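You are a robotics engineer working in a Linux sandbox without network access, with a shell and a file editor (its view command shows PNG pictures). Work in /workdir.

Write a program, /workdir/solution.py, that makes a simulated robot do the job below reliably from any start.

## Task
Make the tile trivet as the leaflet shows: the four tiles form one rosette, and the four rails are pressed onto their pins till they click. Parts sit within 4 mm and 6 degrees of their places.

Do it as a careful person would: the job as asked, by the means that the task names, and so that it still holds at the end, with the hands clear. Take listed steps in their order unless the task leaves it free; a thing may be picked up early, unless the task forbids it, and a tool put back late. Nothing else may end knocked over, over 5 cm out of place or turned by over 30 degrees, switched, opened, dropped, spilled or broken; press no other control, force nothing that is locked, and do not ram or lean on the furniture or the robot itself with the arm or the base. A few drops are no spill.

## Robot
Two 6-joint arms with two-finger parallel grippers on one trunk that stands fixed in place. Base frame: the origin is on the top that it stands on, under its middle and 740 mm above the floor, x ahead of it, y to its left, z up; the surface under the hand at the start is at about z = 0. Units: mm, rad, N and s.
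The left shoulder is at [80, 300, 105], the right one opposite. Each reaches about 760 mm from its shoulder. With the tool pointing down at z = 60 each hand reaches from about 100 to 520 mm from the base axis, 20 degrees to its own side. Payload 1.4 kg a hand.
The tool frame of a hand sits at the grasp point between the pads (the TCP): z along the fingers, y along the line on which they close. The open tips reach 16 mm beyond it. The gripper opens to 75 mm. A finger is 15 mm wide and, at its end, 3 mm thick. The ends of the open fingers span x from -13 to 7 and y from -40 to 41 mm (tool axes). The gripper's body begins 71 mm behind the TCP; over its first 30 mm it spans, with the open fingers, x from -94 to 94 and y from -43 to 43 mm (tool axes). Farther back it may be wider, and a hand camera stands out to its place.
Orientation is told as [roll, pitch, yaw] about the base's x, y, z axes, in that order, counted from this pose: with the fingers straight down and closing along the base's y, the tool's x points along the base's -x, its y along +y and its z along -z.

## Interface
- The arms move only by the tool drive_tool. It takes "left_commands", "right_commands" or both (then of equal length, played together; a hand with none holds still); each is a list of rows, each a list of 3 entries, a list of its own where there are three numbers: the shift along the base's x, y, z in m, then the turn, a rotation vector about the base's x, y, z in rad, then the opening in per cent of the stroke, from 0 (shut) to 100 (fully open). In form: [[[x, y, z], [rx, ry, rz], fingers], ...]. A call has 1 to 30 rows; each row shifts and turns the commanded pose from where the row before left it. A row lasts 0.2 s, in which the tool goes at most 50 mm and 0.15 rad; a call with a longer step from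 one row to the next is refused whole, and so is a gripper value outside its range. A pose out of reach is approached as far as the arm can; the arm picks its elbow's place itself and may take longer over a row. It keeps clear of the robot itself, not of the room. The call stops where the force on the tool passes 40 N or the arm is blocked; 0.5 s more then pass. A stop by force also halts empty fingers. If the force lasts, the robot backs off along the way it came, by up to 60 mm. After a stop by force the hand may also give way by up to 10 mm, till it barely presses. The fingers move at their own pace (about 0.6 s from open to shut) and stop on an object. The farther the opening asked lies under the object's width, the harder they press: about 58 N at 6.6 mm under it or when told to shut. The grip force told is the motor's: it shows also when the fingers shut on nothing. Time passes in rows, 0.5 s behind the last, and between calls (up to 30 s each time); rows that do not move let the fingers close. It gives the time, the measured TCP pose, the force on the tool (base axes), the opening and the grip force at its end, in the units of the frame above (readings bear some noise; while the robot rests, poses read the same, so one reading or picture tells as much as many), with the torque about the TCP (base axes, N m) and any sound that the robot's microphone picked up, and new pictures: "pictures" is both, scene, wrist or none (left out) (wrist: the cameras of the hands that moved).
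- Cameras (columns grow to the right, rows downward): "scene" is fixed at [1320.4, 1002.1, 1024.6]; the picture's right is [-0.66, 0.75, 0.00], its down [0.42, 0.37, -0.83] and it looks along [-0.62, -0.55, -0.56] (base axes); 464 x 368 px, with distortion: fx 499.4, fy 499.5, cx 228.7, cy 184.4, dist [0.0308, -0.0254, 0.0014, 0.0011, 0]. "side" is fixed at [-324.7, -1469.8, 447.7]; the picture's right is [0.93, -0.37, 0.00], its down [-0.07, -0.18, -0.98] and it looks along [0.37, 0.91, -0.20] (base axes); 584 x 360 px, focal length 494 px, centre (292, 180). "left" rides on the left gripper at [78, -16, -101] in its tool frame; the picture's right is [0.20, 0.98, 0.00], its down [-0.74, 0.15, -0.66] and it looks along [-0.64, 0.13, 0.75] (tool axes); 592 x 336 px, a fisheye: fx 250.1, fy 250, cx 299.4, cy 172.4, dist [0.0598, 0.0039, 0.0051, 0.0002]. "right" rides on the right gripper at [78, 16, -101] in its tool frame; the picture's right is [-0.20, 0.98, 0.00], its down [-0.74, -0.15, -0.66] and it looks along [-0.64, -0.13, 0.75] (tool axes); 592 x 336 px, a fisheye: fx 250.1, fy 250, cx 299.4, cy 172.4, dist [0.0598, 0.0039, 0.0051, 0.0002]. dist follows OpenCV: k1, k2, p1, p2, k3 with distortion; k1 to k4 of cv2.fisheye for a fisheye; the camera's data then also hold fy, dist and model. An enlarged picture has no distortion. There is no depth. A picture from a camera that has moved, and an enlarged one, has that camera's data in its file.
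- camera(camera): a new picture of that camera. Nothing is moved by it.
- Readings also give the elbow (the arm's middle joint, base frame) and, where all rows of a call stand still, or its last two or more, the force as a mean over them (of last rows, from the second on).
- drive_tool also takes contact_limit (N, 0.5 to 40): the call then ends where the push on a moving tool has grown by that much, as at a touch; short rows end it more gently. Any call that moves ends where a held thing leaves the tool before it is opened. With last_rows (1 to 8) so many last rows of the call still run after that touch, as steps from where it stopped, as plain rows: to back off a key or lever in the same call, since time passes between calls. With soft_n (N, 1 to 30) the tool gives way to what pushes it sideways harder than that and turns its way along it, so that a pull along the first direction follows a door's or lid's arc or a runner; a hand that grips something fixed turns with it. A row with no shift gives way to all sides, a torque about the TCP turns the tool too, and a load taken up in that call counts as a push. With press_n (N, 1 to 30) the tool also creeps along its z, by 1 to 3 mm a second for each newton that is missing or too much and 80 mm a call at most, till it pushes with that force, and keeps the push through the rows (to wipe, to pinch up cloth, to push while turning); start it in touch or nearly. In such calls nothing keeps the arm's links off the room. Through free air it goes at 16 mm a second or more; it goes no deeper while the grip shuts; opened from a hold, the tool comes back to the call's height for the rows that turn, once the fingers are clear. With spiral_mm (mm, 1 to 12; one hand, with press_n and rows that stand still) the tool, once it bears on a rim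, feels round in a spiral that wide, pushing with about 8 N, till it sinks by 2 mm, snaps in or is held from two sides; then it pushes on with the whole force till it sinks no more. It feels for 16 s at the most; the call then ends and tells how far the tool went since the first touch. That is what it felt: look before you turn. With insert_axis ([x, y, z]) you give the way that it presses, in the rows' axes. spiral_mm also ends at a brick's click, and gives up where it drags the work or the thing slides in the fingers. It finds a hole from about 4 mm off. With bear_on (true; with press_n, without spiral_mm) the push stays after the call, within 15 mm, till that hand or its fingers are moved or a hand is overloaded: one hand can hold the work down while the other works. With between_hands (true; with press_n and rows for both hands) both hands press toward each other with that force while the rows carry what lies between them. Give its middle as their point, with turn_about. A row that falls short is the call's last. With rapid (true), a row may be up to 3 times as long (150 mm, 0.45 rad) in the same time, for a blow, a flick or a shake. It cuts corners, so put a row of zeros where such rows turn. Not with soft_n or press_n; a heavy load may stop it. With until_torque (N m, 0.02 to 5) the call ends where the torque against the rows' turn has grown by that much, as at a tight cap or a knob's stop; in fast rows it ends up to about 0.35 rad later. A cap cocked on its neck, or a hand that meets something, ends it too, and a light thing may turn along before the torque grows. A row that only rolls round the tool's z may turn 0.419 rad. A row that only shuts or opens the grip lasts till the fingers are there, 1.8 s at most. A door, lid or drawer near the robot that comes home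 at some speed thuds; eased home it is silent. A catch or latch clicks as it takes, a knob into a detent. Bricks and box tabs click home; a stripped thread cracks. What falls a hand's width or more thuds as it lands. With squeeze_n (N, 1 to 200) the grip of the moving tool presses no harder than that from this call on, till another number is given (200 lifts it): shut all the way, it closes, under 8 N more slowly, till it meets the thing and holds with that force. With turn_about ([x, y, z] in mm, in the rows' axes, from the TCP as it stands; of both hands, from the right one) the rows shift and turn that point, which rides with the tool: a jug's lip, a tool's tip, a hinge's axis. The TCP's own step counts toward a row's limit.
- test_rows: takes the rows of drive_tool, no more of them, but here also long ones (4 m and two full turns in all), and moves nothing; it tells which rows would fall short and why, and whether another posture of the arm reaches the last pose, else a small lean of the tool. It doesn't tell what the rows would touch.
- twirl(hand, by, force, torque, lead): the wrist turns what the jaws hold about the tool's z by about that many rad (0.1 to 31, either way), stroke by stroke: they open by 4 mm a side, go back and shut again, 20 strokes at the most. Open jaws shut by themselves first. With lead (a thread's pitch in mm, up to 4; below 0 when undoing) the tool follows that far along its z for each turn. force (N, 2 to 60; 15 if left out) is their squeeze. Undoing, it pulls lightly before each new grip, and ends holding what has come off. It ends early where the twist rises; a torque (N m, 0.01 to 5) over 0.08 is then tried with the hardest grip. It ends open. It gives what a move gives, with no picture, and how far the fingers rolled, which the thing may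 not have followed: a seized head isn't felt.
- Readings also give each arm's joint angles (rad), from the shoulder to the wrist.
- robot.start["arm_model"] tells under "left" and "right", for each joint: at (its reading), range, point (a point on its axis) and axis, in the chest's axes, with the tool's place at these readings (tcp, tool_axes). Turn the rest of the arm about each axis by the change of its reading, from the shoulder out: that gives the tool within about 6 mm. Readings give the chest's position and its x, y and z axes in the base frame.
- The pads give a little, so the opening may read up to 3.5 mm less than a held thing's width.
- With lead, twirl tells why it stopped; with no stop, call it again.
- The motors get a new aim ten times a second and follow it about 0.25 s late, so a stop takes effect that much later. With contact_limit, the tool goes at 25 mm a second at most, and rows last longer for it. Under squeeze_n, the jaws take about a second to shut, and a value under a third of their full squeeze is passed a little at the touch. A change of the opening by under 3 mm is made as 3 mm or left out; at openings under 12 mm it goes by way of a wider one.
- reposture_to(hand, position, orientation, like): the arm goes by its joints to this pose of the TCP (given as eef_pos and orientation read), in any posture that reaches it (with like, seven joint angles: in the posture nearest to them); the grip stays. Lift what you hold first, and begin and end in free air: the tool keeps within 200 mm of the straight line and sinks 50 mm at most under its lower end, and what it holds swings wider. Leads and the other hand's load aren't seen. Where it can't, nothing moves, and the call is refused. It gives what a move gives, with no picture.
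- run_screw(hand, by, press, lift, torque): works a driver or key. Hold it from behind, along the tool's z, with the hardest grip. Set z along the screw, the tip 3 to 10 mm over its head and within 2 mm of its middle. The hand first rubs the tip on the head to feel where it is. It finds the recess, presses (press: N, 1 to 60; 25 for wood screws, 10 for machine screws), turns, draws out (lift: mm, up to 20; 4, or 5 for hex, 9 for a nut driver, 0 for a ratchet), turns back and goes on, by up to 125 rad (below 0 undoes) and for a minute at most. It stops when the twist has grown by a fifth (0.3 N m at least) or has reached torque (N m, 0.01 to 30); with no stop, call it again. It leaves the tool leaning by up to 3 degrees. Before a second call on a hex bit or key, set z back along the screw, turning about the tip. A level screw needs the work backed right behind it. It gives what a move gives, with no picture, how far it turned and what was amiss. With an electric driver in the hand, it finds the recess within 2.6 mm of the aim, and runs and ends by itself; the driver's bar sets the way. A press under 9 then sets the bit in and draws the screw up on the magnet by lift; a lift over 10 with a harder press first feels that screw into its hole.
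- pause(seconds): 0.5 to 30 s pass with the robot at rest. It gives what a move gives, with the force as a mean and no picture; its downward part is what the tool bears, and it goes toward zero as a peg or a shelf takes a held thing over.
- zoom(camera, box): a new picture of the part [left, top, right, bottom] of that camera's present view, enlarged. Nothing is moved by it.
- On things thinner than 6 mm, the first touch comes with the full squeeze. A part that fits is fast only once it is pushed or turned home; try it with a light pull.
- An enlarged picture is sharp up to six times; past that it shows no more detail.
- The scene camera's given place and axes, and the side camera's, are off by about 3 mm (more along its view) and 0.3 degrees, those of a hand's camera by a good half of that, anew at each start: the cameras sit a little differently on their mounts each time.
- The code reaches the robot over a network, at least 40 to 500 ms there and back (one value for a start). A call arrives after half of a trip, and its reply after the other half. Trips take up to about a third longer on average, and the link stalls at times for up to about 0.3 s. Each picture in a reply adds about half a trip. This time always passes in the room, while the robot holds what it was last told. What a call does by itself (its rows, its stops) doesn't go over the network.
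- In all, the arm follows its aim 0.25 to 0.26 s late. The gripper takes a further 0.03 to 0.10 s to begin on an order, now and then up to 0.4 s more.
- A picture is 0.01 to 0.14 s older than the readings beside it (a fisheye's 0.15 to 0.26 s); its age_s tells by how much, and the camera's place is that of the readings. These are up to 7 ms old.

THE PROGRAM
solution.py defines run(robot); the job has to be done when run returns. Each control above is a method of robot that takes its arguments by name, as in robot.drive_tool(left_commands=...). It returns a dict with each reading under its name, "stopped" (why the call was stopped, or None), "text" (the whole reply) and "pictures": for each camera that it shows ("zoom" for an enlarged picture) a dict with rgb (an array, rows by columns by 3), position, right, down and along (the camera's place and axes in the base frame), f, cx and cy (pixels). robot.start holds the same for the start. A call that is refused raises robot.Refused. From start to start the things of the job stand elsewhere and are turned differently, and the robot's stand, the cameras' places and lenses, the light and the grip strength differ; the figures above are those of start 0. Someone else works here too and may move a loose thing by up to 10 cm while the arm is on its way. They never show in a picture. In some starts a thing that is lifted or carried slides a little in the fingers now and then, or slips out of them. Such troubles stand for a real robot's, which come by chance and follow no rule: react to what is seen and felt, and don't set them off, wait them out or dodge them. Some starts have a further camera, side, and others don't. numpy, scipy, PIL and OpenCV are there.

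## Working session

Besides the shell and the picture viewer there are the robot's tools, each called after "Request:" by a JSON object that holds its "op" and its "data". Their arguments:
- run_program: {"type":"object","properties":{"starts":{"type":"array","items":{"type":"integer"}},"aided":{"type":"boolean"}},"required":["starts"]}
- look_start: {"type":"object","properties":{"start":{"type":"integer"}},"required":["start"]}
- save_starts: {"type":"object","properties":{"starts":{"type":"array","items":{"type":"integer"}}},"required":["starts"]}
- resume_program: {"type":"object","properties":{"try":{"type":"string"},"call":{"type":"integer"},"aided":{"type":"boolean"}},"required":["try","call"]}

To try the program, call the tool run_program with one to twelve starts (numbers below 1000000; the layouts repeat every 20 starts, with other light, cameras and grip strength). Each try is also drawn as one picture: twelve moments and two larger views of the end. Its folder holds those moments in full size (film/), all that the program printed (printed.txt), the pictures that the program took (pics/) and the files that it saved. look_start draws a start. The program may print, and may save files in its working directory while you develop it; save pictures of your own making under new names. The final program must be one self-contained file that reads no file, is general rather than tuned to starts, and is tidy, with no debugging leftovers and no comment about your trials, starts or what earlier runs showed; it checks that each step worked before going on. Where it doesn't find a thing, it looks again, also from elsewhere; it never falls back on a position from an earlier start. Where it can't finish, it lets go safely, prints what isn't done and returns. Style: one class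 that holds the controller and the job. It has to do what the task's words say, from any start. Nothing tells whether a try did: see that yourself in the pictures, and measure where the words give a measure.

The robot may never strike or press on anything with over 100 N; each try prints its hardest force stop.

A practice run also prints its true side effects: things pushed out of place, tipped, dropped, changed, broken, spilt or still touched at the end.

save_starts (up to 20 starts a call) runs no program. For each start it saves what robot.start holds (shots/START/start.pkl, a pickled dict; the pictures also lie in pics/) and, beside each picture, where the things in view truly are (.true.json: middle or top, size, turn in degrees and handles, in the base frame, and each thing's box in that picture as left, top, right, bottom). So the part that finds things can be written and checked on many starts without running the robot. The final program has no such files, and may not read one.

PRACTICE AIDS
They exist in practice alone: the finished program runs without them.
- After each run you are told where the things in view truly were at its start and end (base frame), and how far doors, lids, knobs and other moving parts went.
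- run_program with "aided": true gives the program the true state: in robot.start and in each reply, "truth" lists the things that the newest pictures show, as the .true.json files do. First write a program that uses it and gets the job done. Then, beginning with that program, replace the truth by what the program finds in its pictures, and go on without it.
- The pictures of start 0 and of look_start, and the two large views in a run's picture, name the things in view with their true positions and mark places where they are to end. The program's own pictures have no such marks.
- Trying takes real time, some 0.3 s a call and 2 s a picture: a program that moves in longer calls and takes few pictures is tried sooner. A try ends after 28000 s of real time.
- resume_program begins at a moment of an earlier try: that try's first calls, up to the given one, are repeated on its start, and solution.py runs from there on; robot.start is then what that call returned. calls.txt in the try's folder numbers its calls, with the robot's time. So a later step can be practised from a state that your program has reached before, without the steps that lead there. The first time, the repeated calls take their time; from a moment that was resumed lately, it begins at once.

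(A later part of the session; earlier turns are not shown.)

View /workdir/v/scene0.jpg

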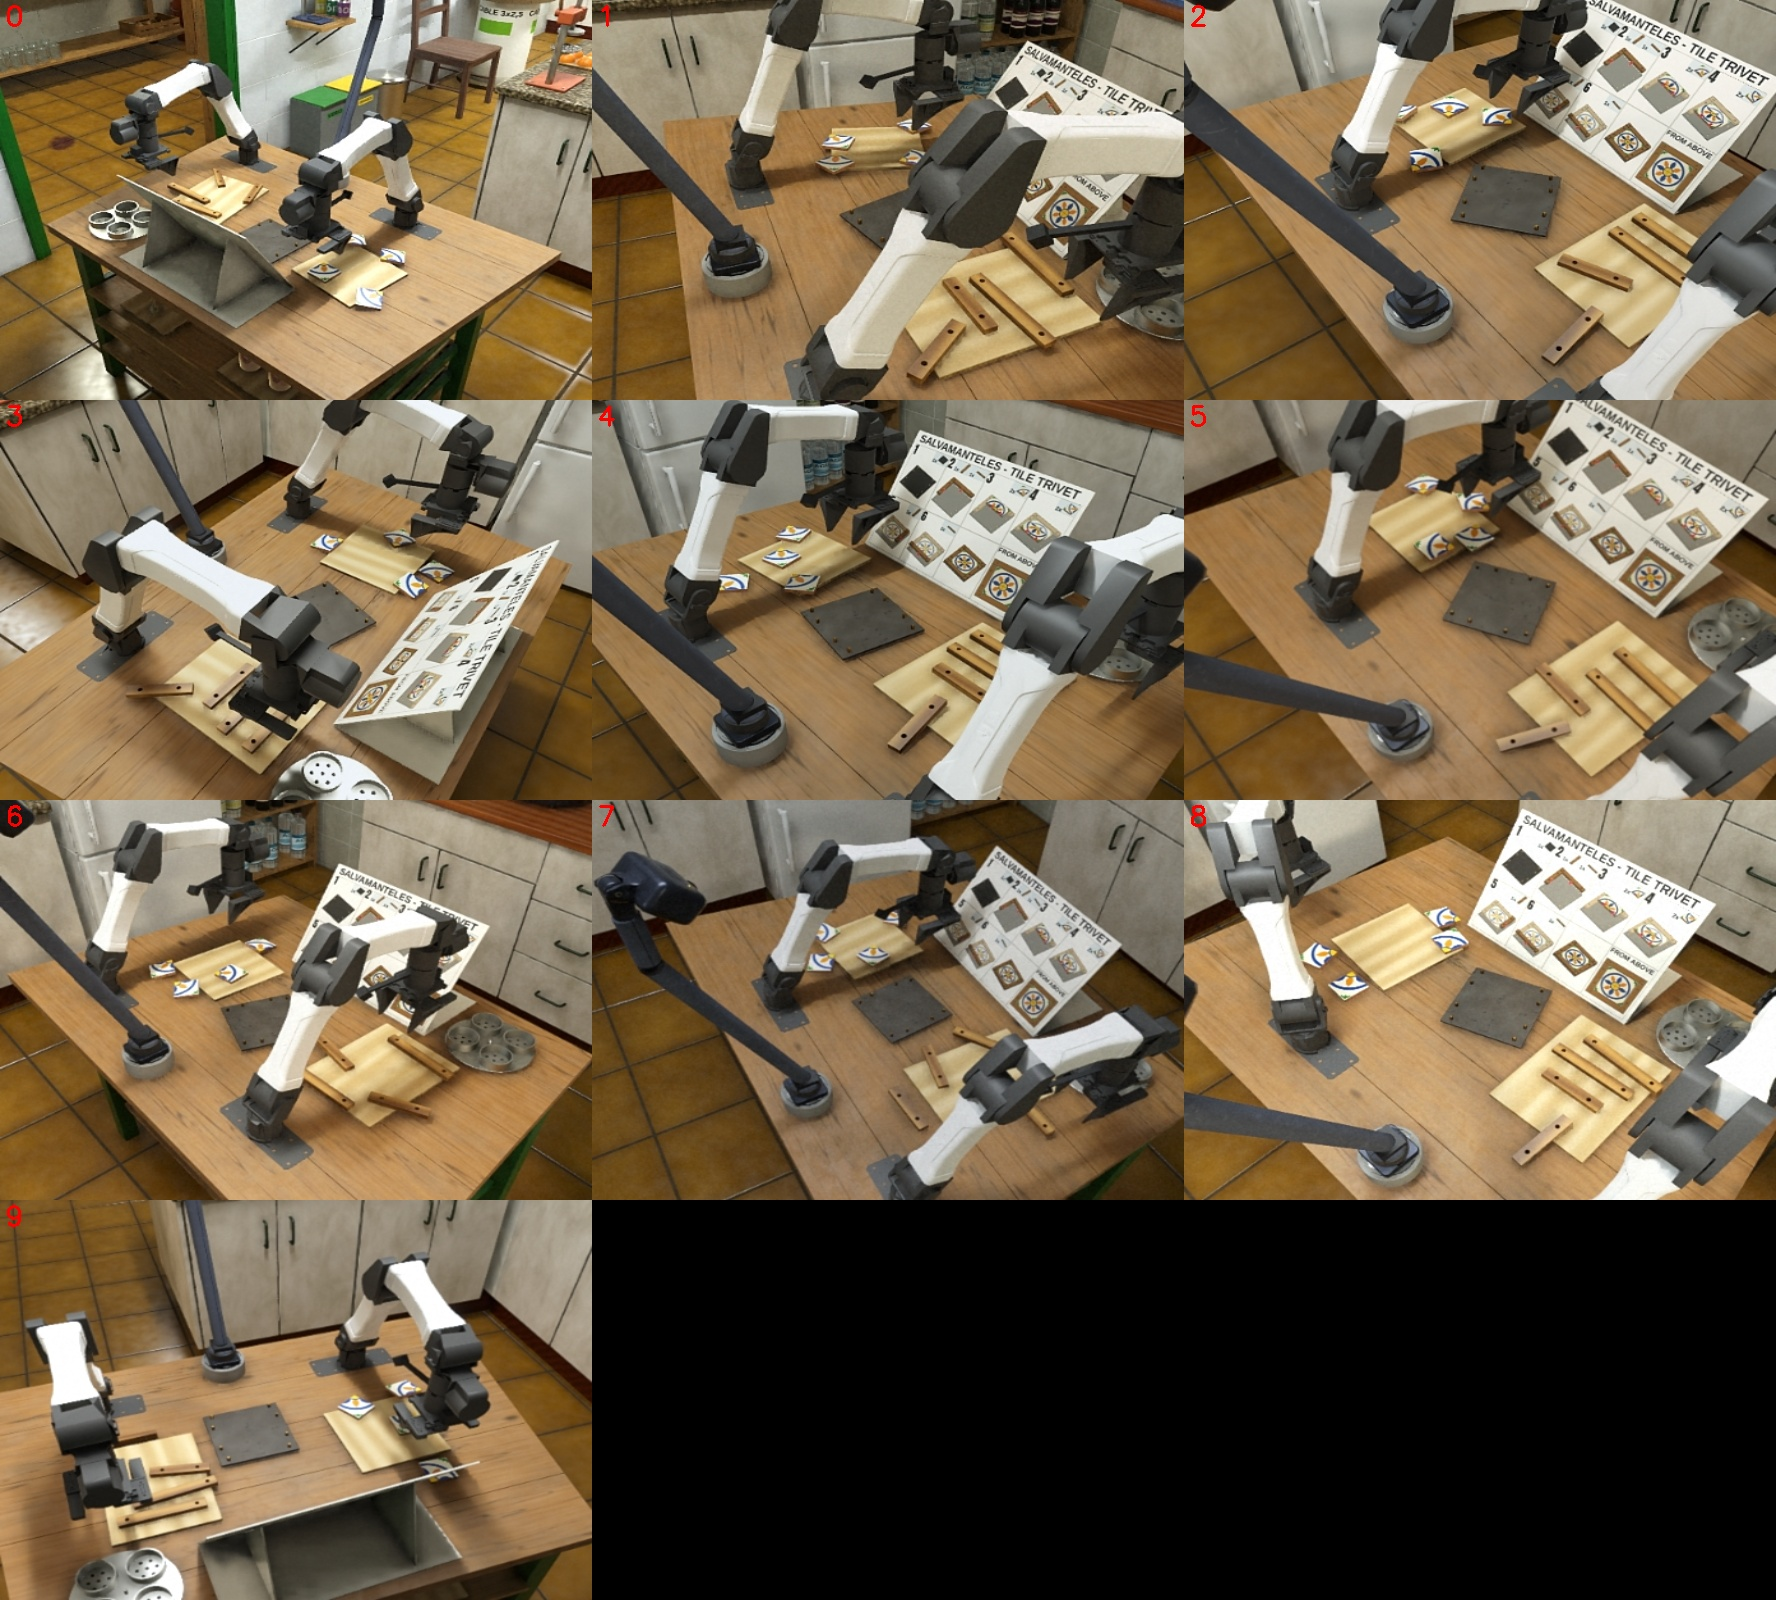

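View /workdir/v/left0.jpg

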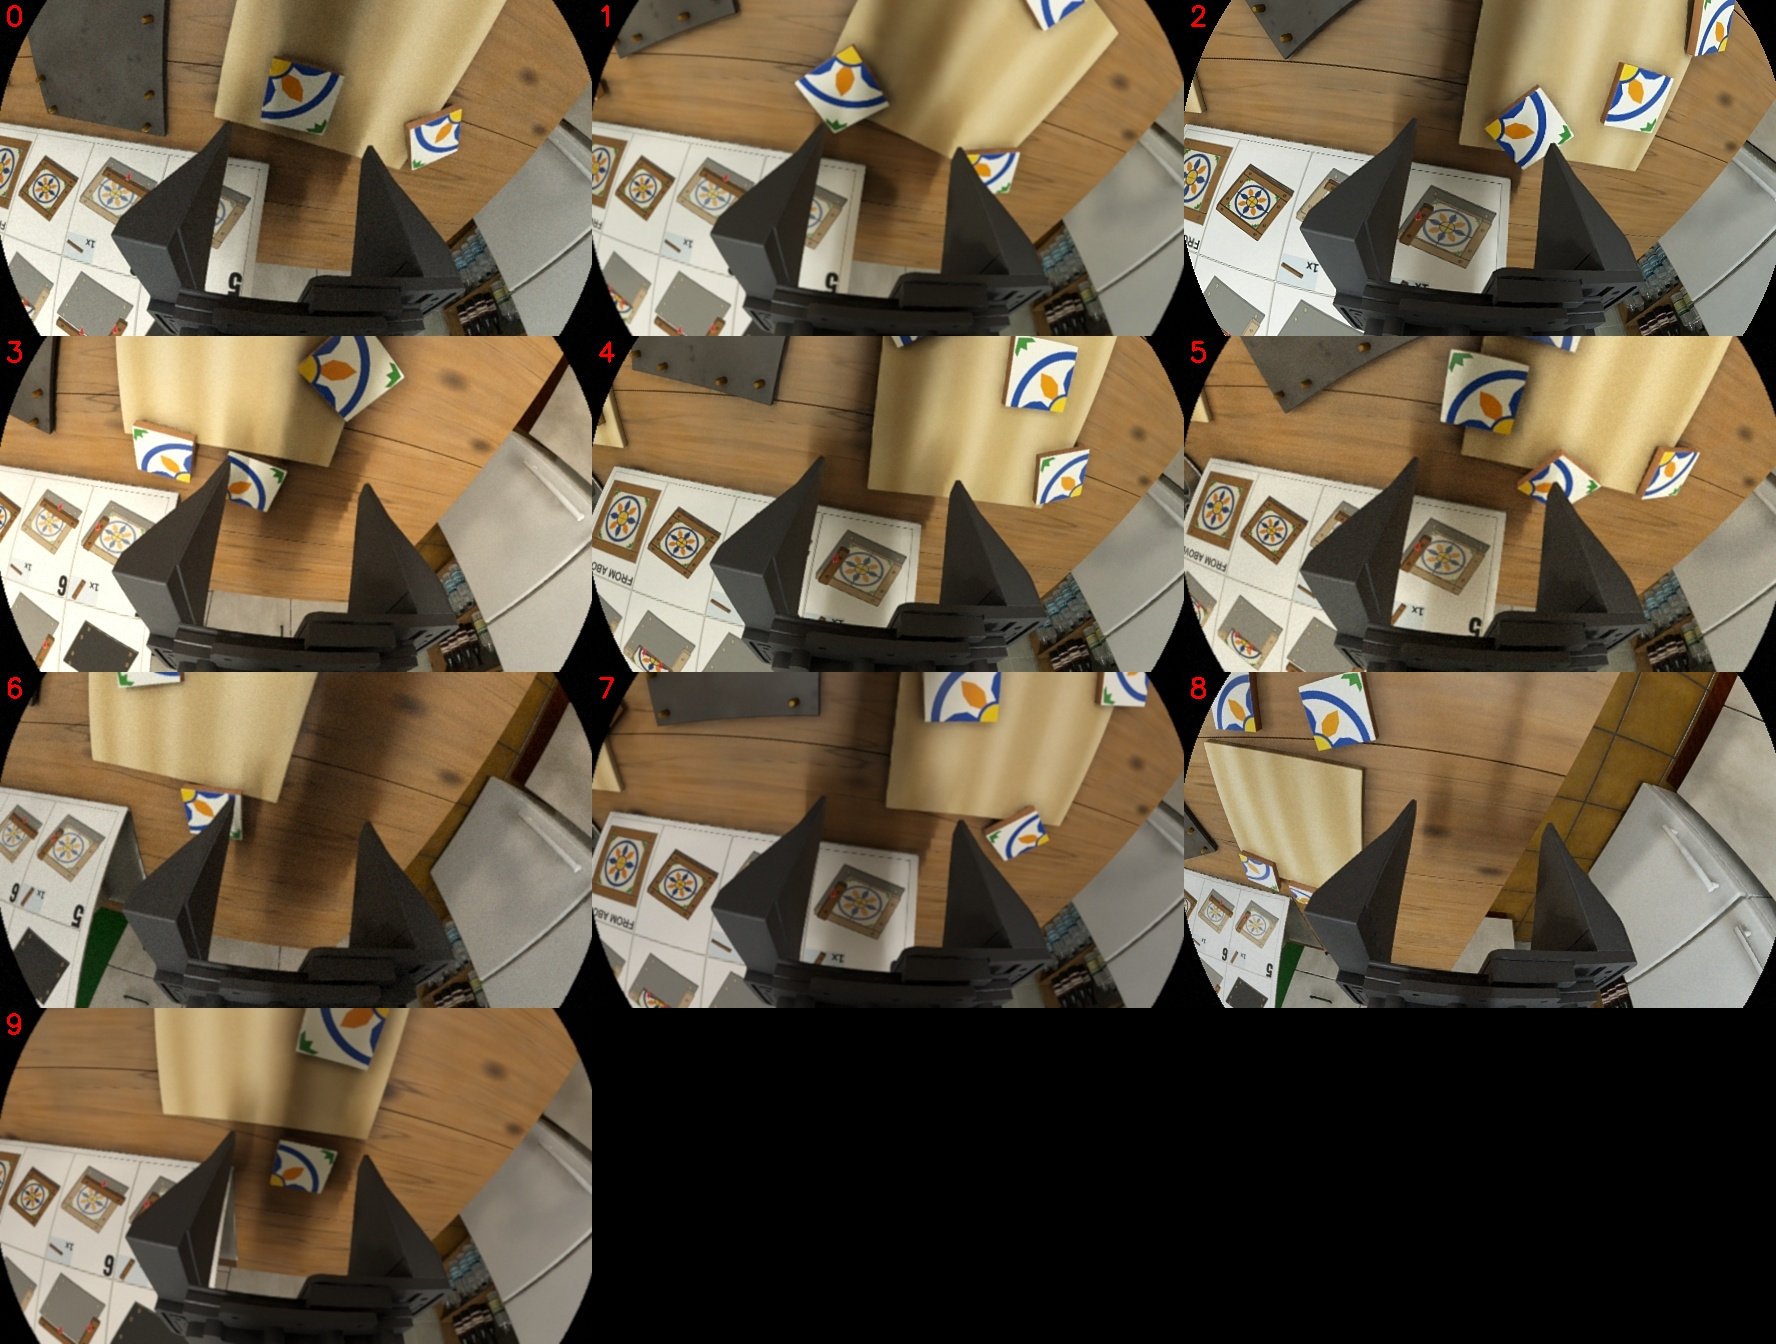

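```bash
cd /workdir; cat > solution.py <<'E'
import numpy as np, cv2, pickle
def run(robot):
    def sv(r,n,c='zoom'):
        p=r['pictures'][c]
        cv2.imwrite(n+'.png',p['rgb'][:,:,::-1])
        print(n,{k:(v.shape if k=='rgb' else v) for k,v in p.items()})
    print([m for m in dir(robot) if not m.startswith('_')])
    r=robot.zoom(camera='scene',box=[220,0,400,210]); sv(r,'leaf'); print(r['text'])
    sv(robot.zoom(camera='scene',box=[245,20,320,100]),'leaf1')
    sv(robot.zoom(camera='scene',box=[300,55,400,150]),'leaf2')
    sv(robot.zoom(camera='scene',box=[225,75,310,165]),'leaf3')
    sv(robot.zoom(camera='scene',box=[280,115,370,205]),'leaf4')
    sv(robot.zoom(camera='scene',box=[195,150,280,235]),'base')
    sv(robot.zoom(camera='scene',box=[240,200,390,350]),'rails')
    sv(robot.zoom(camera='right',box=[200,0,450,150]),'rr')
    print(robot.start.get('truth'))
E
```

```text
(no output)
```

Request:
{"op": "run_program", "data": {"starts": [8], "aided": true}}

```text
start 8: the program ran to its end; ended at 4 s after 8 calls; force stops 0; side effects: none; picture: runs/002_start8/film.png
truly, at the start (base frame, mm): trivet base middle [364.0, 118.0, 11.0], turned 110.0 degrees; patterned tile middle [207.0, 482.0, 5.0], turned 104.0 degrees; patterned tile middle [195.0, 364.0, 5.0], turned 176.0 degrees; patterned tile middle [473.0, 389.0, 10.0], turned 79.0 degrees; patterned tile middle [428.0, 317.0, 15.0], turned -13.0 degrees; long rail middle [412.0, -139.0, 17.0], turned 87.0 degrees; short rail middle [304.0, -115.0, 17.0], turned 2.0 degrees; long rail middle [361.0, -114.0, 17.0], turned -88.0 degrees; short rail middle [192.0, -147.0, 15.0], turned 87.0 degrees; rail board middle [333.0, -115.0, 5.0], turned -88.0 degrees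; jar carrier middle [575.0, -213.0, 16.0], turned -90.0 degrees; tile board middle [346.0, 394.0, 5.0], turned -96.0 degrees
truly, at the end (base frame, mm): trivet base middle [364.0, 118.0, 11.0], turned 110.0 degrees; patterned tile middle [207.0, 482.0, 5.0], turned 104.0 degrees; patterned tile middle [195.0, 364.0, 5.0], turned 176.0 degrees; patterned tile middle [473.0, 389.0, 10.0], turned 79.0 degrees; patterned tile middle [428.0, 317.0, 15.0], turned -13.0 degrees; long rail middle [412.0, -139.0, 17.0], turned 87.0 degrees; short rail middle [304.0, -115.0, 17.0], turned 2.0 degrees; long rail middle [361.0, -114.0, 17.0], turned -88.0 degrees; short rail middle [192.0, -147.0, 15.0], turned 87.0 degrees; rail board middle [333.0, -115.0, 5.0], turned -88.0 degrees; jar carrier middle [575.0, -213.0, 16.0], turned -90.0 degrees; tile board middle [346.0, 394.0, 5.0], turned -96.0 degrees
.5, 'cy': 288.3, 'age_s': 0.029, 'rgb': (374, 464, 3)}
base {'position': array([-105.3, -291.2,  937. ]), 'right': array([ 0.7077, -0.7065,  0.    ]), 'down': array([-0.5861, -0.5871, -0.5583]), 'along': array([ 0.3945,  0.3951, -0.8296]), 'f': 1993.8, 'cx': 193.3, 'cy': 151.3, 'age_s': 0.048, 'rgb': (374, 464, 3)}
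rails {'position': array([-105.3, -291.2,  937. ]), 'right': array([ 0.7077, -0.7065,  0.    ]), 'down': array([-0.5861, -0.5871, -0.5583]), 'along': array([ 0.3945,  0.3951, -0.8296]), 'f': 1134.1, 'cx': 17.0, 'cy': -38.8, 'age_s': 0.02, 'rgb': (374, 464, 3)}
rr {'position': array([ 322.5, -281.2,  223.8]), 'right': array([ 0.2067,  0.9784, -0.0038]), 'down': array([ 0.7618, -0.1585,  0.6281]), 'along': array([ 0.6139, -0.1328, -0.7781]), 'f': 468.2, 'cx': 225.3, 'cy': 526.7, 'age_s': 0.187, 'rgb': (592, 592, 3)}
[{'name': 'trivet base', 'centre': [364.0, 118.0, 11.0], 'size': [165.0, 165.0, 22.0], 'yaw': 110.0, 'tilt': 0, 'foot_top_z': [0.0, 22.0]}, {'name': 'patterned tile', 'centre': [207.0, 482.0, 5.0], 'size': [58.0, 58.0, 10.0], 'yaw': 104.0, 'tilt': 0, 'foot_top_z': [0.0, 10.0]}, {'name': 'patterned tile', 'centre': [195.0, 364.0, 5.0], 'size': [58.0, 58.0, 10.0], 'yaw': 176.0, 'tilt': 0, 'foot_top_z': [0.0, 10.0]}, {'name': 'patterned tile', 'centre': [473.0, 389.0, 10.0], 'size': [58.0, 58.0, 10.0], 'yaw': 79.0, 'tilt': 10, 'foot_top_z': [0.0, 21.0]}, {'name': 'patterned tile', 'centre': [428.0, 317.0, 15.0], 'size': [58.0, 58.0, 10.0], 'yaw': -13.0, 'tilt': 0, 'foot_top_z': [10.0, 20.0]}, {'name': 'long rail', 'centre': [412.0, -139.0, 17.0], 'size': [163.0, 22.0, 13.0], 'yaw': 87.0, 'tilt': 0, 'foot_top_z': [10.0, 23.0]}, {'name': 'short rail', 'centre': [304.0, -115.0, 17.0], 'size': [22.0, 117.0, 13.0], 'yaw': 2.0, 'tilt': 0, 'foot_top_z': [10.0, 23.0]}, {'name': 'long rail', 'centre': [361.0, -114.0, 17.0], 'size': [163.0, 22.0, 13.0], 'yaw': -88.0, 'tilt': 0, 'foot_top_z': [10.0, 23.0]}, {'name': 'short rail', 'centre': [192.0, -147.0, 15.0], 'size': [22.0, 117.0, 13.0], 'yaw': 87.0, 'tilt': 8, 'foot_top_z': [0.0, 30.0]}, {'name': 'rail board', 'centre':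 [333.0, -115.0, 5.0], 'size': [200.0, 260.0, 10.0], 'yaw': -88.0, 'tilt': 0, 'foot_top_z': [0.0, 10.0]}, {'name': 'jar carrier', 'centre': [575.0, -213.0, 16.0], 'size': [184.0, 184.0, 31.0], 'yaw': -90.0, 'tilt': 0, 'foot_top_z': [0.0, 31.0]}, {'name': 'tile board', 'centre': [346.0, 394.0, 5.0], 'size': [200.0, 200.0, 10.0], 'yaw': -96.0, 'tilt': 0, 'foot_top_z': [0.0, 10.0]}]
```

Request:
{"op": "look_start", "data": {"start": 8}}

```text
time: 0.0
left_eef_pos: [237.4, 607.6, 108.6]
left_orientation: [0.014, 0.005, 0.007]
left_ft_force: [0.4, 0.4, -0.9]
left_moment: [0.05, 0.0, -0.02]
left_finger_gap: 74.9
left_grip_force: 0.1
left_joint angles: [-0.942, 0.41, 0.0, 1.396, 1.328, 1.583, -0.935]
left_elbow: [133.9, 401.0, 347.0]
right_eef_pos: [396.8, -297.3, 119.0]
right_orientation: [0.004, 0.037, -0.003]
right_ft_force: [0.5, -0.1, -0.1]
right_moment: [-0.02, 0.02, 0.0]
right_finger_gap: 74.9
right_grip_force: 0.0
right_joint angles: [0.005, 0.464, 0.0, 1.281, 1.433, 1.567, 0.009]
right_elbow: [198.1, -298.9, 341.1]
chest position: [0.1, 0.1, 105.0]
chest axes: [[1.0, 0.0, 0.0], [0.0, 1.0, 0.0], [0.0, 0.0, 1.0]]
pictures: runs/003_start8/pics/000_scene.png, runs/003_start8/pics/000_right.png, runs/003_start8/pics/000_left.png, runs/003_start8/pics/000_side.png
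```

```bash
cd /workdir; ls -R runs/002_start8; cat runs/002_start8/calls.txt; head -c 1500 runs/002_start8/printed.txt; cd runs/002_start8; python3 - <<'E'
import cv2,numpy as np
ims=[cv2.resize(cv2.imread(n+'.png'),(800,645),interpolation=cv2.INTER_CUBIC) for n in ['leaf1','leaf2','leaf3','leaf4']]
cv2.imwrite('/workdir/v/leaf.png',np.vstack([np.hstack(ims[:2]),np.hstack(ims[2:])]))
ims=[cv2.resize(cv2.imread(n+'.png'),(800,645),interpolation=cv2.INTER_CUBIC) for n in ['leaf','base','rails','rr']]
cv2.imwrite('/workdir/v/parts.png',np.vstack([np.hstack(ims[:2]),np.hstack(ims[2:])]))
E
```

```text
runs/002_start8:
base.png
calls.txt
film
film.png
leaf.png
leaf1.png
leaf2.png
leaf3.png
leaf4.png
pics
printed.txt
rails.png
rr.png
solution.py

runs/002_start8/film:
00_0s.png
01_0s.png
02_0s.png
03_0s.png
04_0s.png
05_0s.png
06_4s.png
07_4s.png
08_4s.png
09_4s.png
10_4s.png
11_4s.png

runs/002_start8/pics:
000_left.json
000_left.png
000_right.json
000_right.png
000_scene.json
000_scene.png
000_side.json
000_side.png
001_zoom.json
001_zoom.png
002_zoom.json
002_zoom.png
003_zoom.json
003_zoom.png
004_zoom.json
004_zoom.png
005_zoom.json
005_zoom.png
006_zoom.json
006_zoom.png
007_zoom.json
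007_zoom.png
008_zoom.json
008_zoom.png
1 0.3 s zoom
2 0.7 s zoom
3 1.1 s zoom
4 1.6 s zoom
5 2.0 s zoom
6 2.7 s zoom
7 3.1 s zoom
8 3.6 s zoom
['Refused', 'start']
leaf {'position': array([-105.3, -291.2,  937. ]), 'right': array([ 0.7077, -0.7065,  0.    ]), 'down': array([-0.5861, -0.5871, -0.5583]), 'along': array([ 0.3945,  0.3951, -0.8296]), 'f': 808.1, 'cx': 87.7, 'cy': 328.0, 'age_s': 0.02, 'rgb': (374, 464, 3)}
1.78 times; it has an f, cx and cy of its own
leaf1 {'position': array([-105.3, -291.2,  937. ]), 'right': array([ 0.7077, -0.7065,  0.    ]), 'down': array([-0.5861, -0.5871, -0.5583]), 'along': array([ 0.3945,  0.3951, -0.8296]), 'f': 2122.1, 'cx': -19.5, 'cy': 768.5, 'age_s': 0.039, 'rgb': (374, 464, 3)}
leaf2 {'position': array([-105.3, -291.2,  937. ]), 'right': array([ 0.7077, -0.7065,  0.    ]), 'down': array([-0.5861, -0.5871, -0.5583]), 'along': array([ 0.3945,  0.3951, -0.8296]), 'f': 1784.8, 'cx': -244.0, 'cy': 508.9, 'age_s': 0.032, 'rgb': (374, 464, 3)}
leaf3 {'position': array([-105.3, -291.2,  937. ]), 'right': array([ 0.7077, -0.7065,  0.    ]), 'down': array([-0.5861, -0.5871, -0.5583]), 'along': array([ 0.3945,  0.3951, -0.8296]), 'f': 1881.9, 'cx': 71.1, 'cy': 454.2, 'age_s': 0.024, 'rgb': (374, 464, 3)}
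leaf4 {'position': array([-105.3, -291.2,  937. ]), 'right': array([ 0.7077, -0.7065,  0.    ]), 'down': array([-0.5861, -0.5871, -0.5583]), 'along': array([ 0.3945,  0.3951, -0.8296]), 'f': 1883.5, 'cx': -167.5, 'cy': 288.3, 'age_s': 0.029, 'rgb': (374, 464, 3)}
base {'position': array([-105.3, -291.2,  937. ]), 'right': array([ 0.7077, -0.7065,  0.    ]), 'down': array([-0.5861, -
```

View /workdir/v/leaf.png

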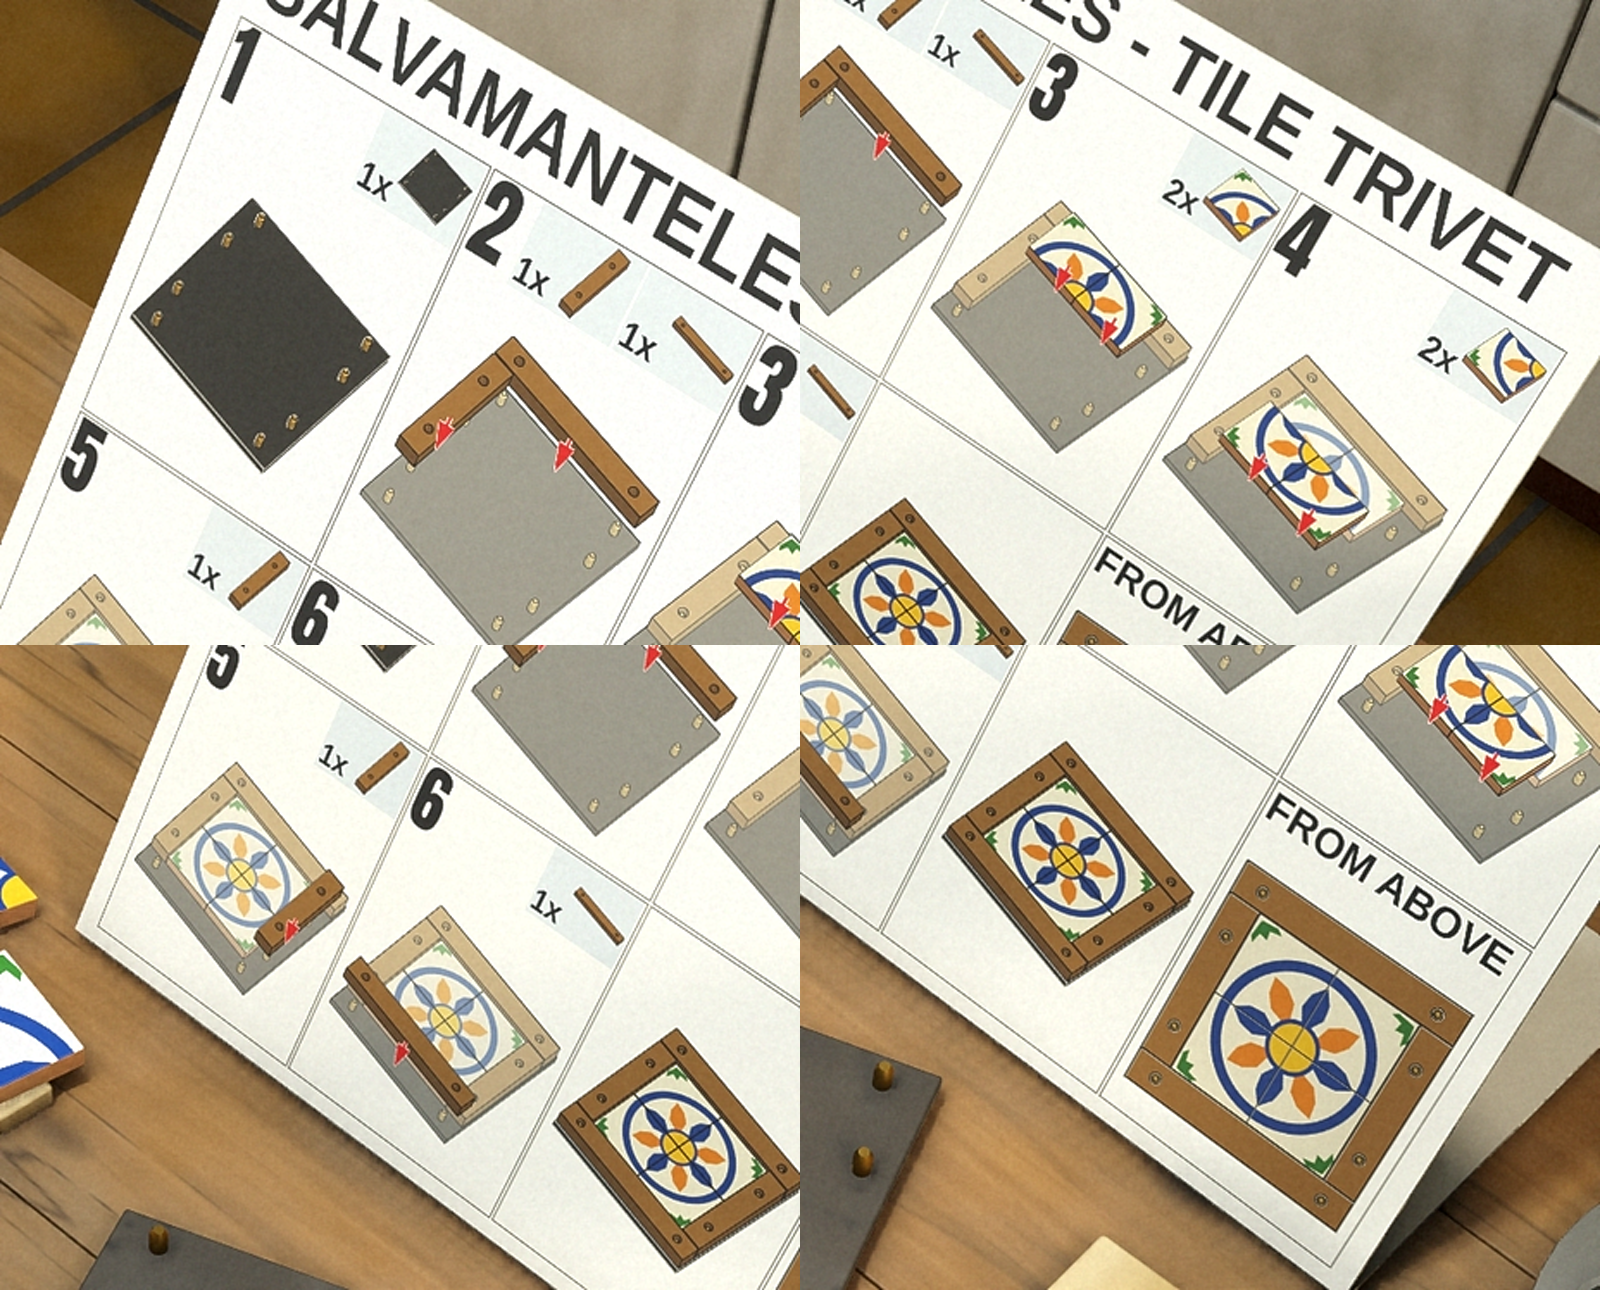

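View /workdir/v/parts.png

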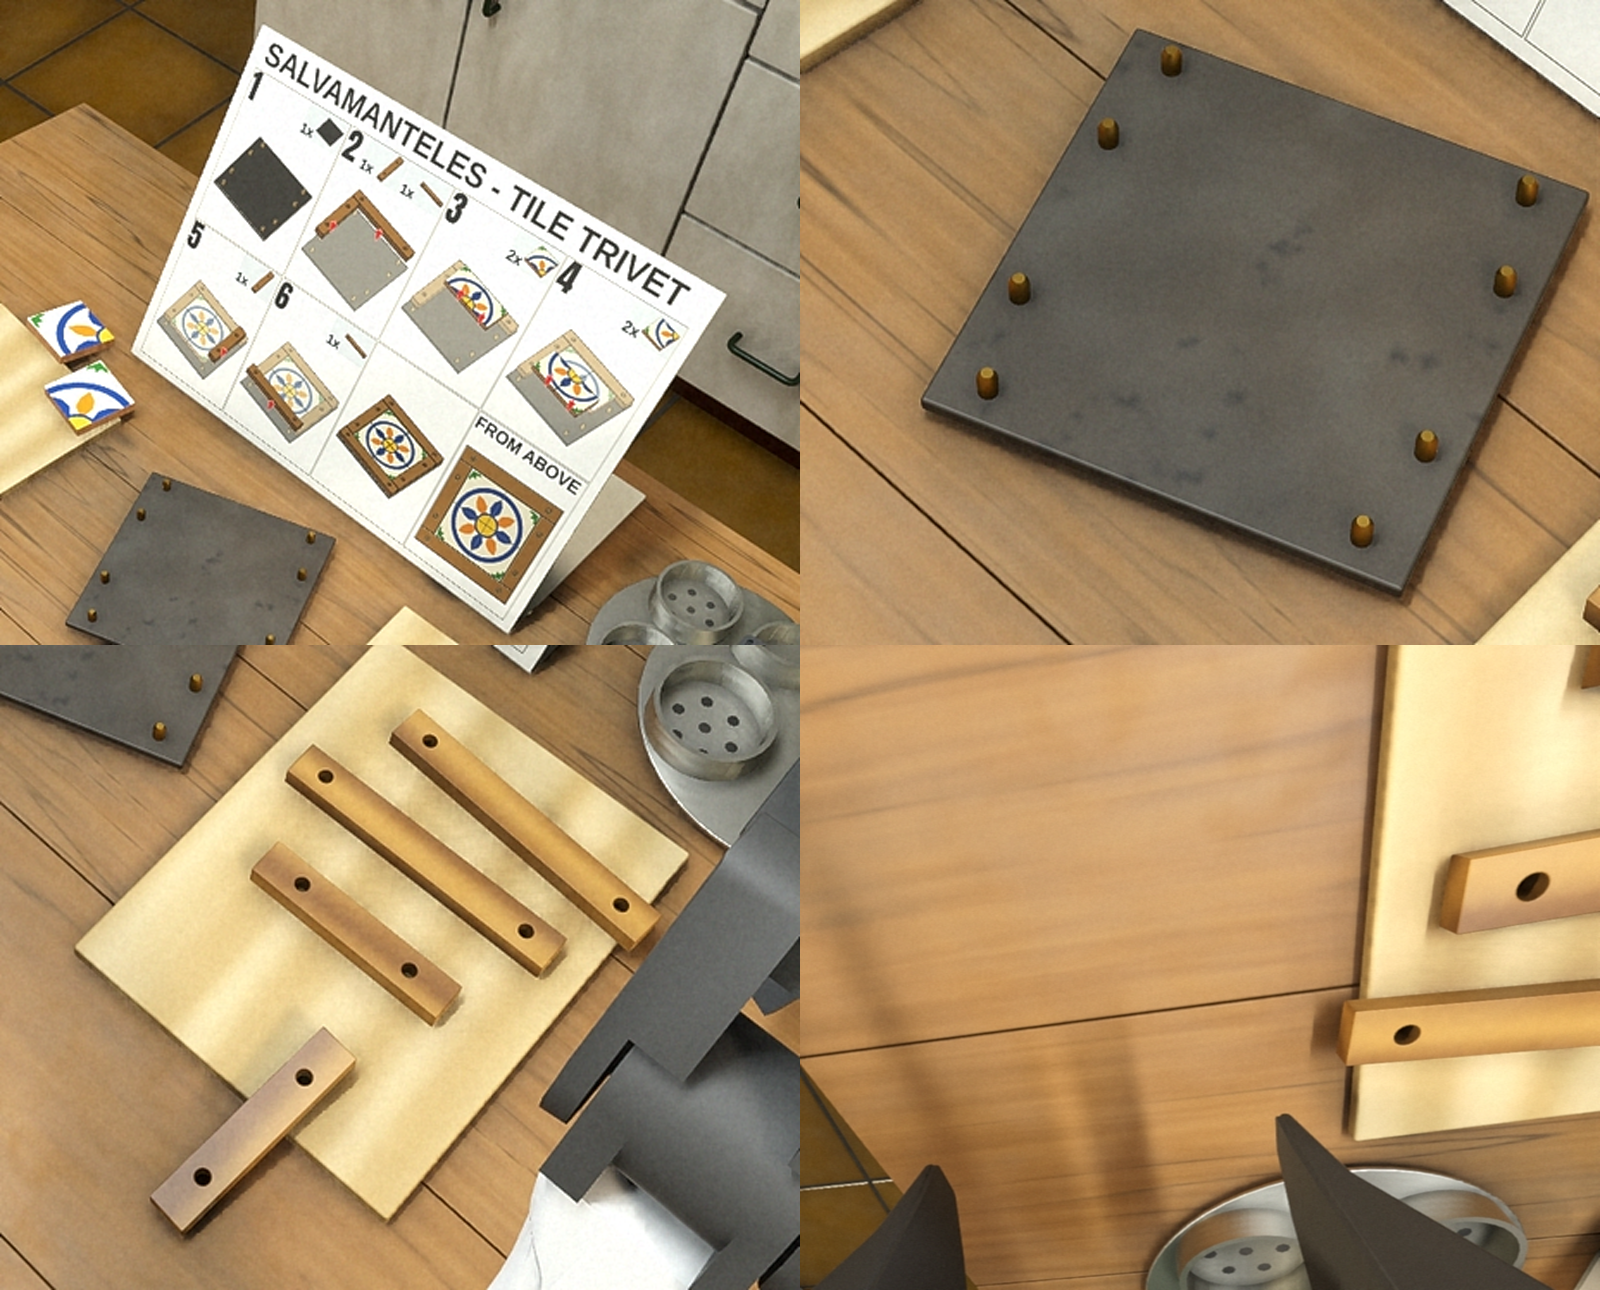

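View /workdir/runs/002_start8/film.png

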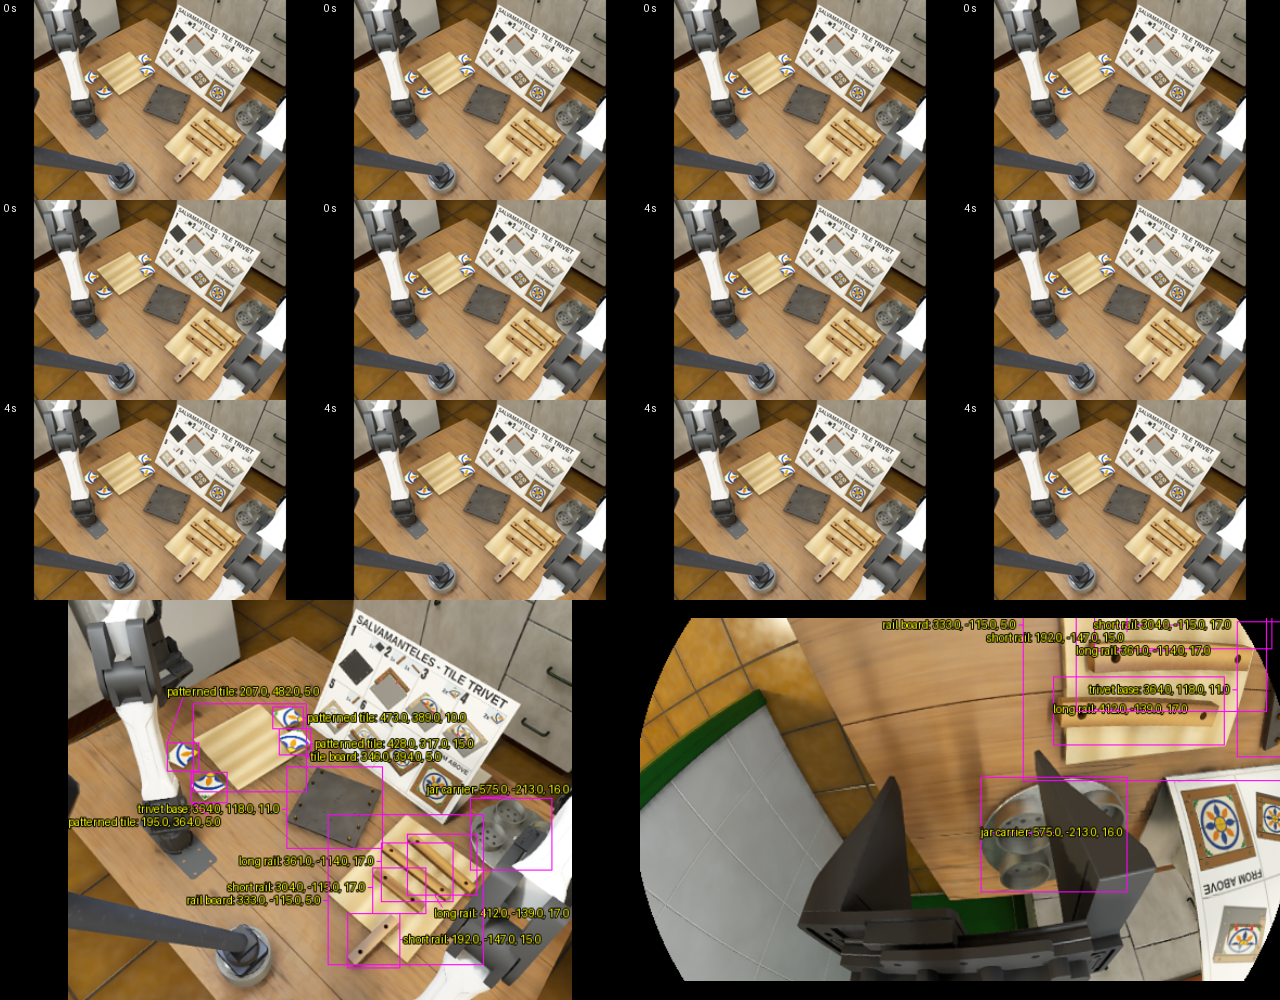

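```bash
cd /workdir
cat > kin.py <<'E'
import numpy as np
from scipy.spatial.transform import Rotation as Rot
def rot(v): return Rot.from_rotvec(v).as_matrix()
def rv(R): return Rot.from_matrix(R).as_rotvec()
DOWN=np.diag([-1.,1,-1])
def Rrpy(o): return Rot.from_euler('xyz',o).as_matrix()@DOWN
J=[0,1,3,4,5,6]
class Arm:
    def __init__(s,start,h):
        m=start['arm_model'][h]; c=np.array(start['chest position'])
        s.q0=np.array(m['at'])[J]; s.rng=np.array(m['range'])[J]
        s.pt=np.array(m['point'])[J]+np.array([0,0,105.]); a=np.array(m['axis'])[J]; s.ax=a/np.linalg.norm(a,axis=1)[:,None]
        s.p0=np.array(m['tcp'])+[0,0,105.]; s.R0=Rot.from_matrix(np.array(m['tool_axes']).T).as_matrix()
    def fk(s,q,full=False):
        R=np.eye(3);t=np.zeros(3);A=[];P=[]
        for i in range(6):
            A.append(R@s.ax[i]);P.append(R@s.pt[i]+t)
            Ri=rot(s.ax[i]*(q[i]-s.q0[i]))
            t=t+R@(s.pt[i]-Ri@s.pt[i]);R=R@Ri
        p=R@s.p0+t;Rt=R@s.R0
        if full:
            A=np.array(A);P=np.array(P)
            return p,Rt,np.vstack([np.cross(A,p-P).T,A.T]),P
        return p,Rt
    def ik(s,p,R,q=None,n=60):
        q=(s.q0 if q is None else q).copy()
        W=np.array([1,1,1,300,300,300.])
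        for i in range(n):
            pp,RR,Jm,_=s.fk(q,True)
            e=np.r_[p-pp,rv(R@RR.T)]*W
            if np.linalg.norm(e)<1e-2:break
            Jw=Jm*W[:,None]
            d=np.linalg.solve(Jw.T@Jw+25*np.eye(6),Jw.T@e)
            d*=min(1,0.4/np.abs(d).max())
            q=np.clip(q+d,s.rng[:,0],s.rng[:,1])
        return q,np.linalg.norm(e)
E
python3 - <<'E'
import pickle,numpy as np
from kin import *
np.set_printoptions(precision=2,suppress=True,linewidth=160)
s=pickle.load(open('shots/0/start.pkl','rb'))
a=Arm(s,'left')
print(a.fk(a.q0),Rrpy(s['left_orientation']))
s8=pickle.load(open('shots/8/start.pkl','rb'))
print(a.fk(np.array(s8['left_joint angles'])[J]),s8['left_eef_pos'],Rrpy(s8['left_orientation']))
for z in [15,40,80,120,160,200,250]:
  for tilt in [-20,0,10,20,30,45]:
    ok=[]
    for r in range(40,720,10):
        q,e=a.ik(np.array([60+r,300,z]),rot([0,-np.radians(tilt),0])@DOWN)
        if e<1: ok.append(r)
    print(z,tilt,(min(ok),max(ok),len(ok)) if ok else None)
for r in [120,200,300,400,450]:
    print(r,a.ik(np.array([60+r,300,25]),DOWN))
E
```

```text
(array([396.1, 296.5, 112.6]), array([[-1.  , -0.  , -0.03],
       [-0.  ,  1.  , -0.  ],
       [ 0.03, -0.  , -1.  ]])) [[-1.   -0.   -0.03]
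 [ 0.    1.   -0.  ]
 [ 0.03 -0.   -1.  ]]
(array([237.37, 607.63, 108.37]), array([[-1.  , -0.01, -0.01],
       [-0.01,  1.  ,  0.01],
       [ 0.01,  0.01, -1.  ]])) [237.4, 607.6, 108.6] [[-1.   -0.01 -0.01]
 [-0.01  1.    0.01]
 [ 0.    0.01 -1.  ]]
15 -20 (40, 350, 32)
15 0 (40, 460, 43)
15 10 (40, 510, 48)
15 20 (40, 550, 52)
15 30 (60, 600, 55)
15 45 (130, 660, 54)
40 -20 (40, 330, 30)
40 0 (40, 450, 42)
40 10 (40, 500, 47)
40 20 (40, 540, 51)
40 30 (40, 590, 56)
40 45 (120, 650, 54)
80 -20 (40, 290, 26)
80 0 (40, 430, 40)
80 10 (40, 480, 45)
80 20 (40, 530, 50)
80 30 (40, 570, 54)
80 45 (90, 640, 56)
120 -20 (110, 180, 8)
120 0 (60, 390, 34)
120 10 (50, 450, 41)
120 20 (50, 510, 47)
120 30 (40, 550, 52)
120 45 (40, 620, 59)
160 -20 None
160 0 (130, 320, 20)
160 10 (90, 410, 33)
160 20 (70, 480, 42)
160 30 (60, 530, 48)
160 45 (40, 600, 57)
200 -20 None
200 0 None
200 10 (160, 350, 20)
200 20 (110, 440, 34)
200 30 (80, 500, 43)
200 45 (50, 580, 54)
250 -20 None
250 0 None
250 10 None
250 20 (200, 350, 16)
250 30 (130, 450, 33)
250 45 (70, 540, 48)
120 (array([ 0.  , -0.36,  2.52,  0.98,  1.57, -0.  ]), np.float64(0.0002901318114870579))
200 (array([ 0.  , -0.02,  2.26,  0.91,  1.57, -0.  ]), np.float64(0.0009261303951130416))
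300 (array([ 0.  ,  0.34,  1.83,  0.97,  1.57, -0.  ]), np.float64(0.006704461112725008))
400 (array([ 0.  ,  0.72,  1.24,  1.18,  1.57, -0.  ]), np.float64(0.0022399628083073597))
450 (array([ 0.  ,  1.  ,  0.74,  1.4 ,  1.57, -0.  ]), np.float64(0.0035067245255921446))
```

```bash
cd /workdir; cat > exp.py <<'E'
import numpy as np, cv2, pickle, sys
from kin import *
np.set_printoptions(precision=2,suppress=True,linewidth=160)
class X:
    def __init__(s,robot):
        s.r=robot; s.last=robot.start; s.log=[]
        s.cmd={h:(np.array(robot.start[h+'_eef_pos']),Rrpy(robot.start[h+'_orientation'])) for h in('left','right')}
        s.grip={'left':100,'right':100}
    def pose(s,h): return np.array(s.last[h+'_eef_pos']),Rrpy(s.last[h+'_orientation'])
    def rows(s,h,rows,tag='',**k):
        r=s.r.drive_tool(**{h+'_commands':rows},**k)
        p,R=s.cmd[h]
        for a,b,g in rows: p=p+np.array(a)*1000; R=rot(b)@R
        s.cmd[h]=(p,R); s.last=r; s.grip[h]=rows[-1][2]
        pm,Rm=s.pose(h)
        print(tag,'t',r['time'],'cmd',p,'meas-cmd',pm-p,np.degrees(rv(Rm@R.T)),'F',r[h+'_ft_force'],'gap',r[h+'_finger_gap'],r['stopped'])
        s.log.append(('move',tag,h,p,R,r))
        return r
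    def go(s,h,p,R,g=None,v=30,hold=0,tag='',**k):
        p0,R0=s.cmd[h]; d=np.array(p)-p0; w=rv(R@R0.T); g=s.grip[h] if g is None else g
        n=int(max(1,np.ceil(np.linalg.norm(d)/v),np.ceil(np.linalg.norm(w)/0.12)))
        rows=[[list(d/n/1000),list(w/n),g]]*n+[[[0,0,0],[0,0,0],g]]*hold
        while len(rows)>30:
            s.rows(h,rows[:30],tag); rows=rows[30:]
        return s.rows(h,rows,tag,**k)
    def pic(s,h,tag='',box=None):
        r=s.r.camera(camera=h) if box is None else s.r.zoom(camera=h,box=box)
        s.log.append(('pic',tag,h,s.cmd.get(h),s.last,r)); return r
    def save(s): pickle.dump((s.r.start,s.log),open('log.pkl','wb'))
E
cat > solution.py <<'E'
import sys; sys.path.insert(0,'/workdir')
from exp import *
def run(robot):
    x=X(robot); h='left'
    Rz=lambda a: rot([0,0,np.radians(a)])
    r=x.go(h,[396,296,120],DOWN,hold=2); print(r['text']); print(list(r.keys()))
    R=Rz(-52)@DOWN
    c=np.array([275,133,0.])
    x.go(h,c+[0,0,110],R,hold=2); r=x.pic(h,'a'); print(r['text']);print(list(r.keys()))
    x.pic(h,'az',[150,0,450,300]); x.pic(h,'azz',[0,0,592,336])
    x.go(h,c+[0,0,60],R,hold=2); x.pic(h,'b')
    x.pic(h,'bz',[150,0,450,300])
    p=c+[0,0,60]
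    for ax in range(3):
        for st in [1]*10+[-1]*20+[1]*10:
            p=p+np.eye(3)[ax]*st
            x.go(h,p,R,tag=f'ax{ax}')
    x.save()
E
```

```text
(no output)
```

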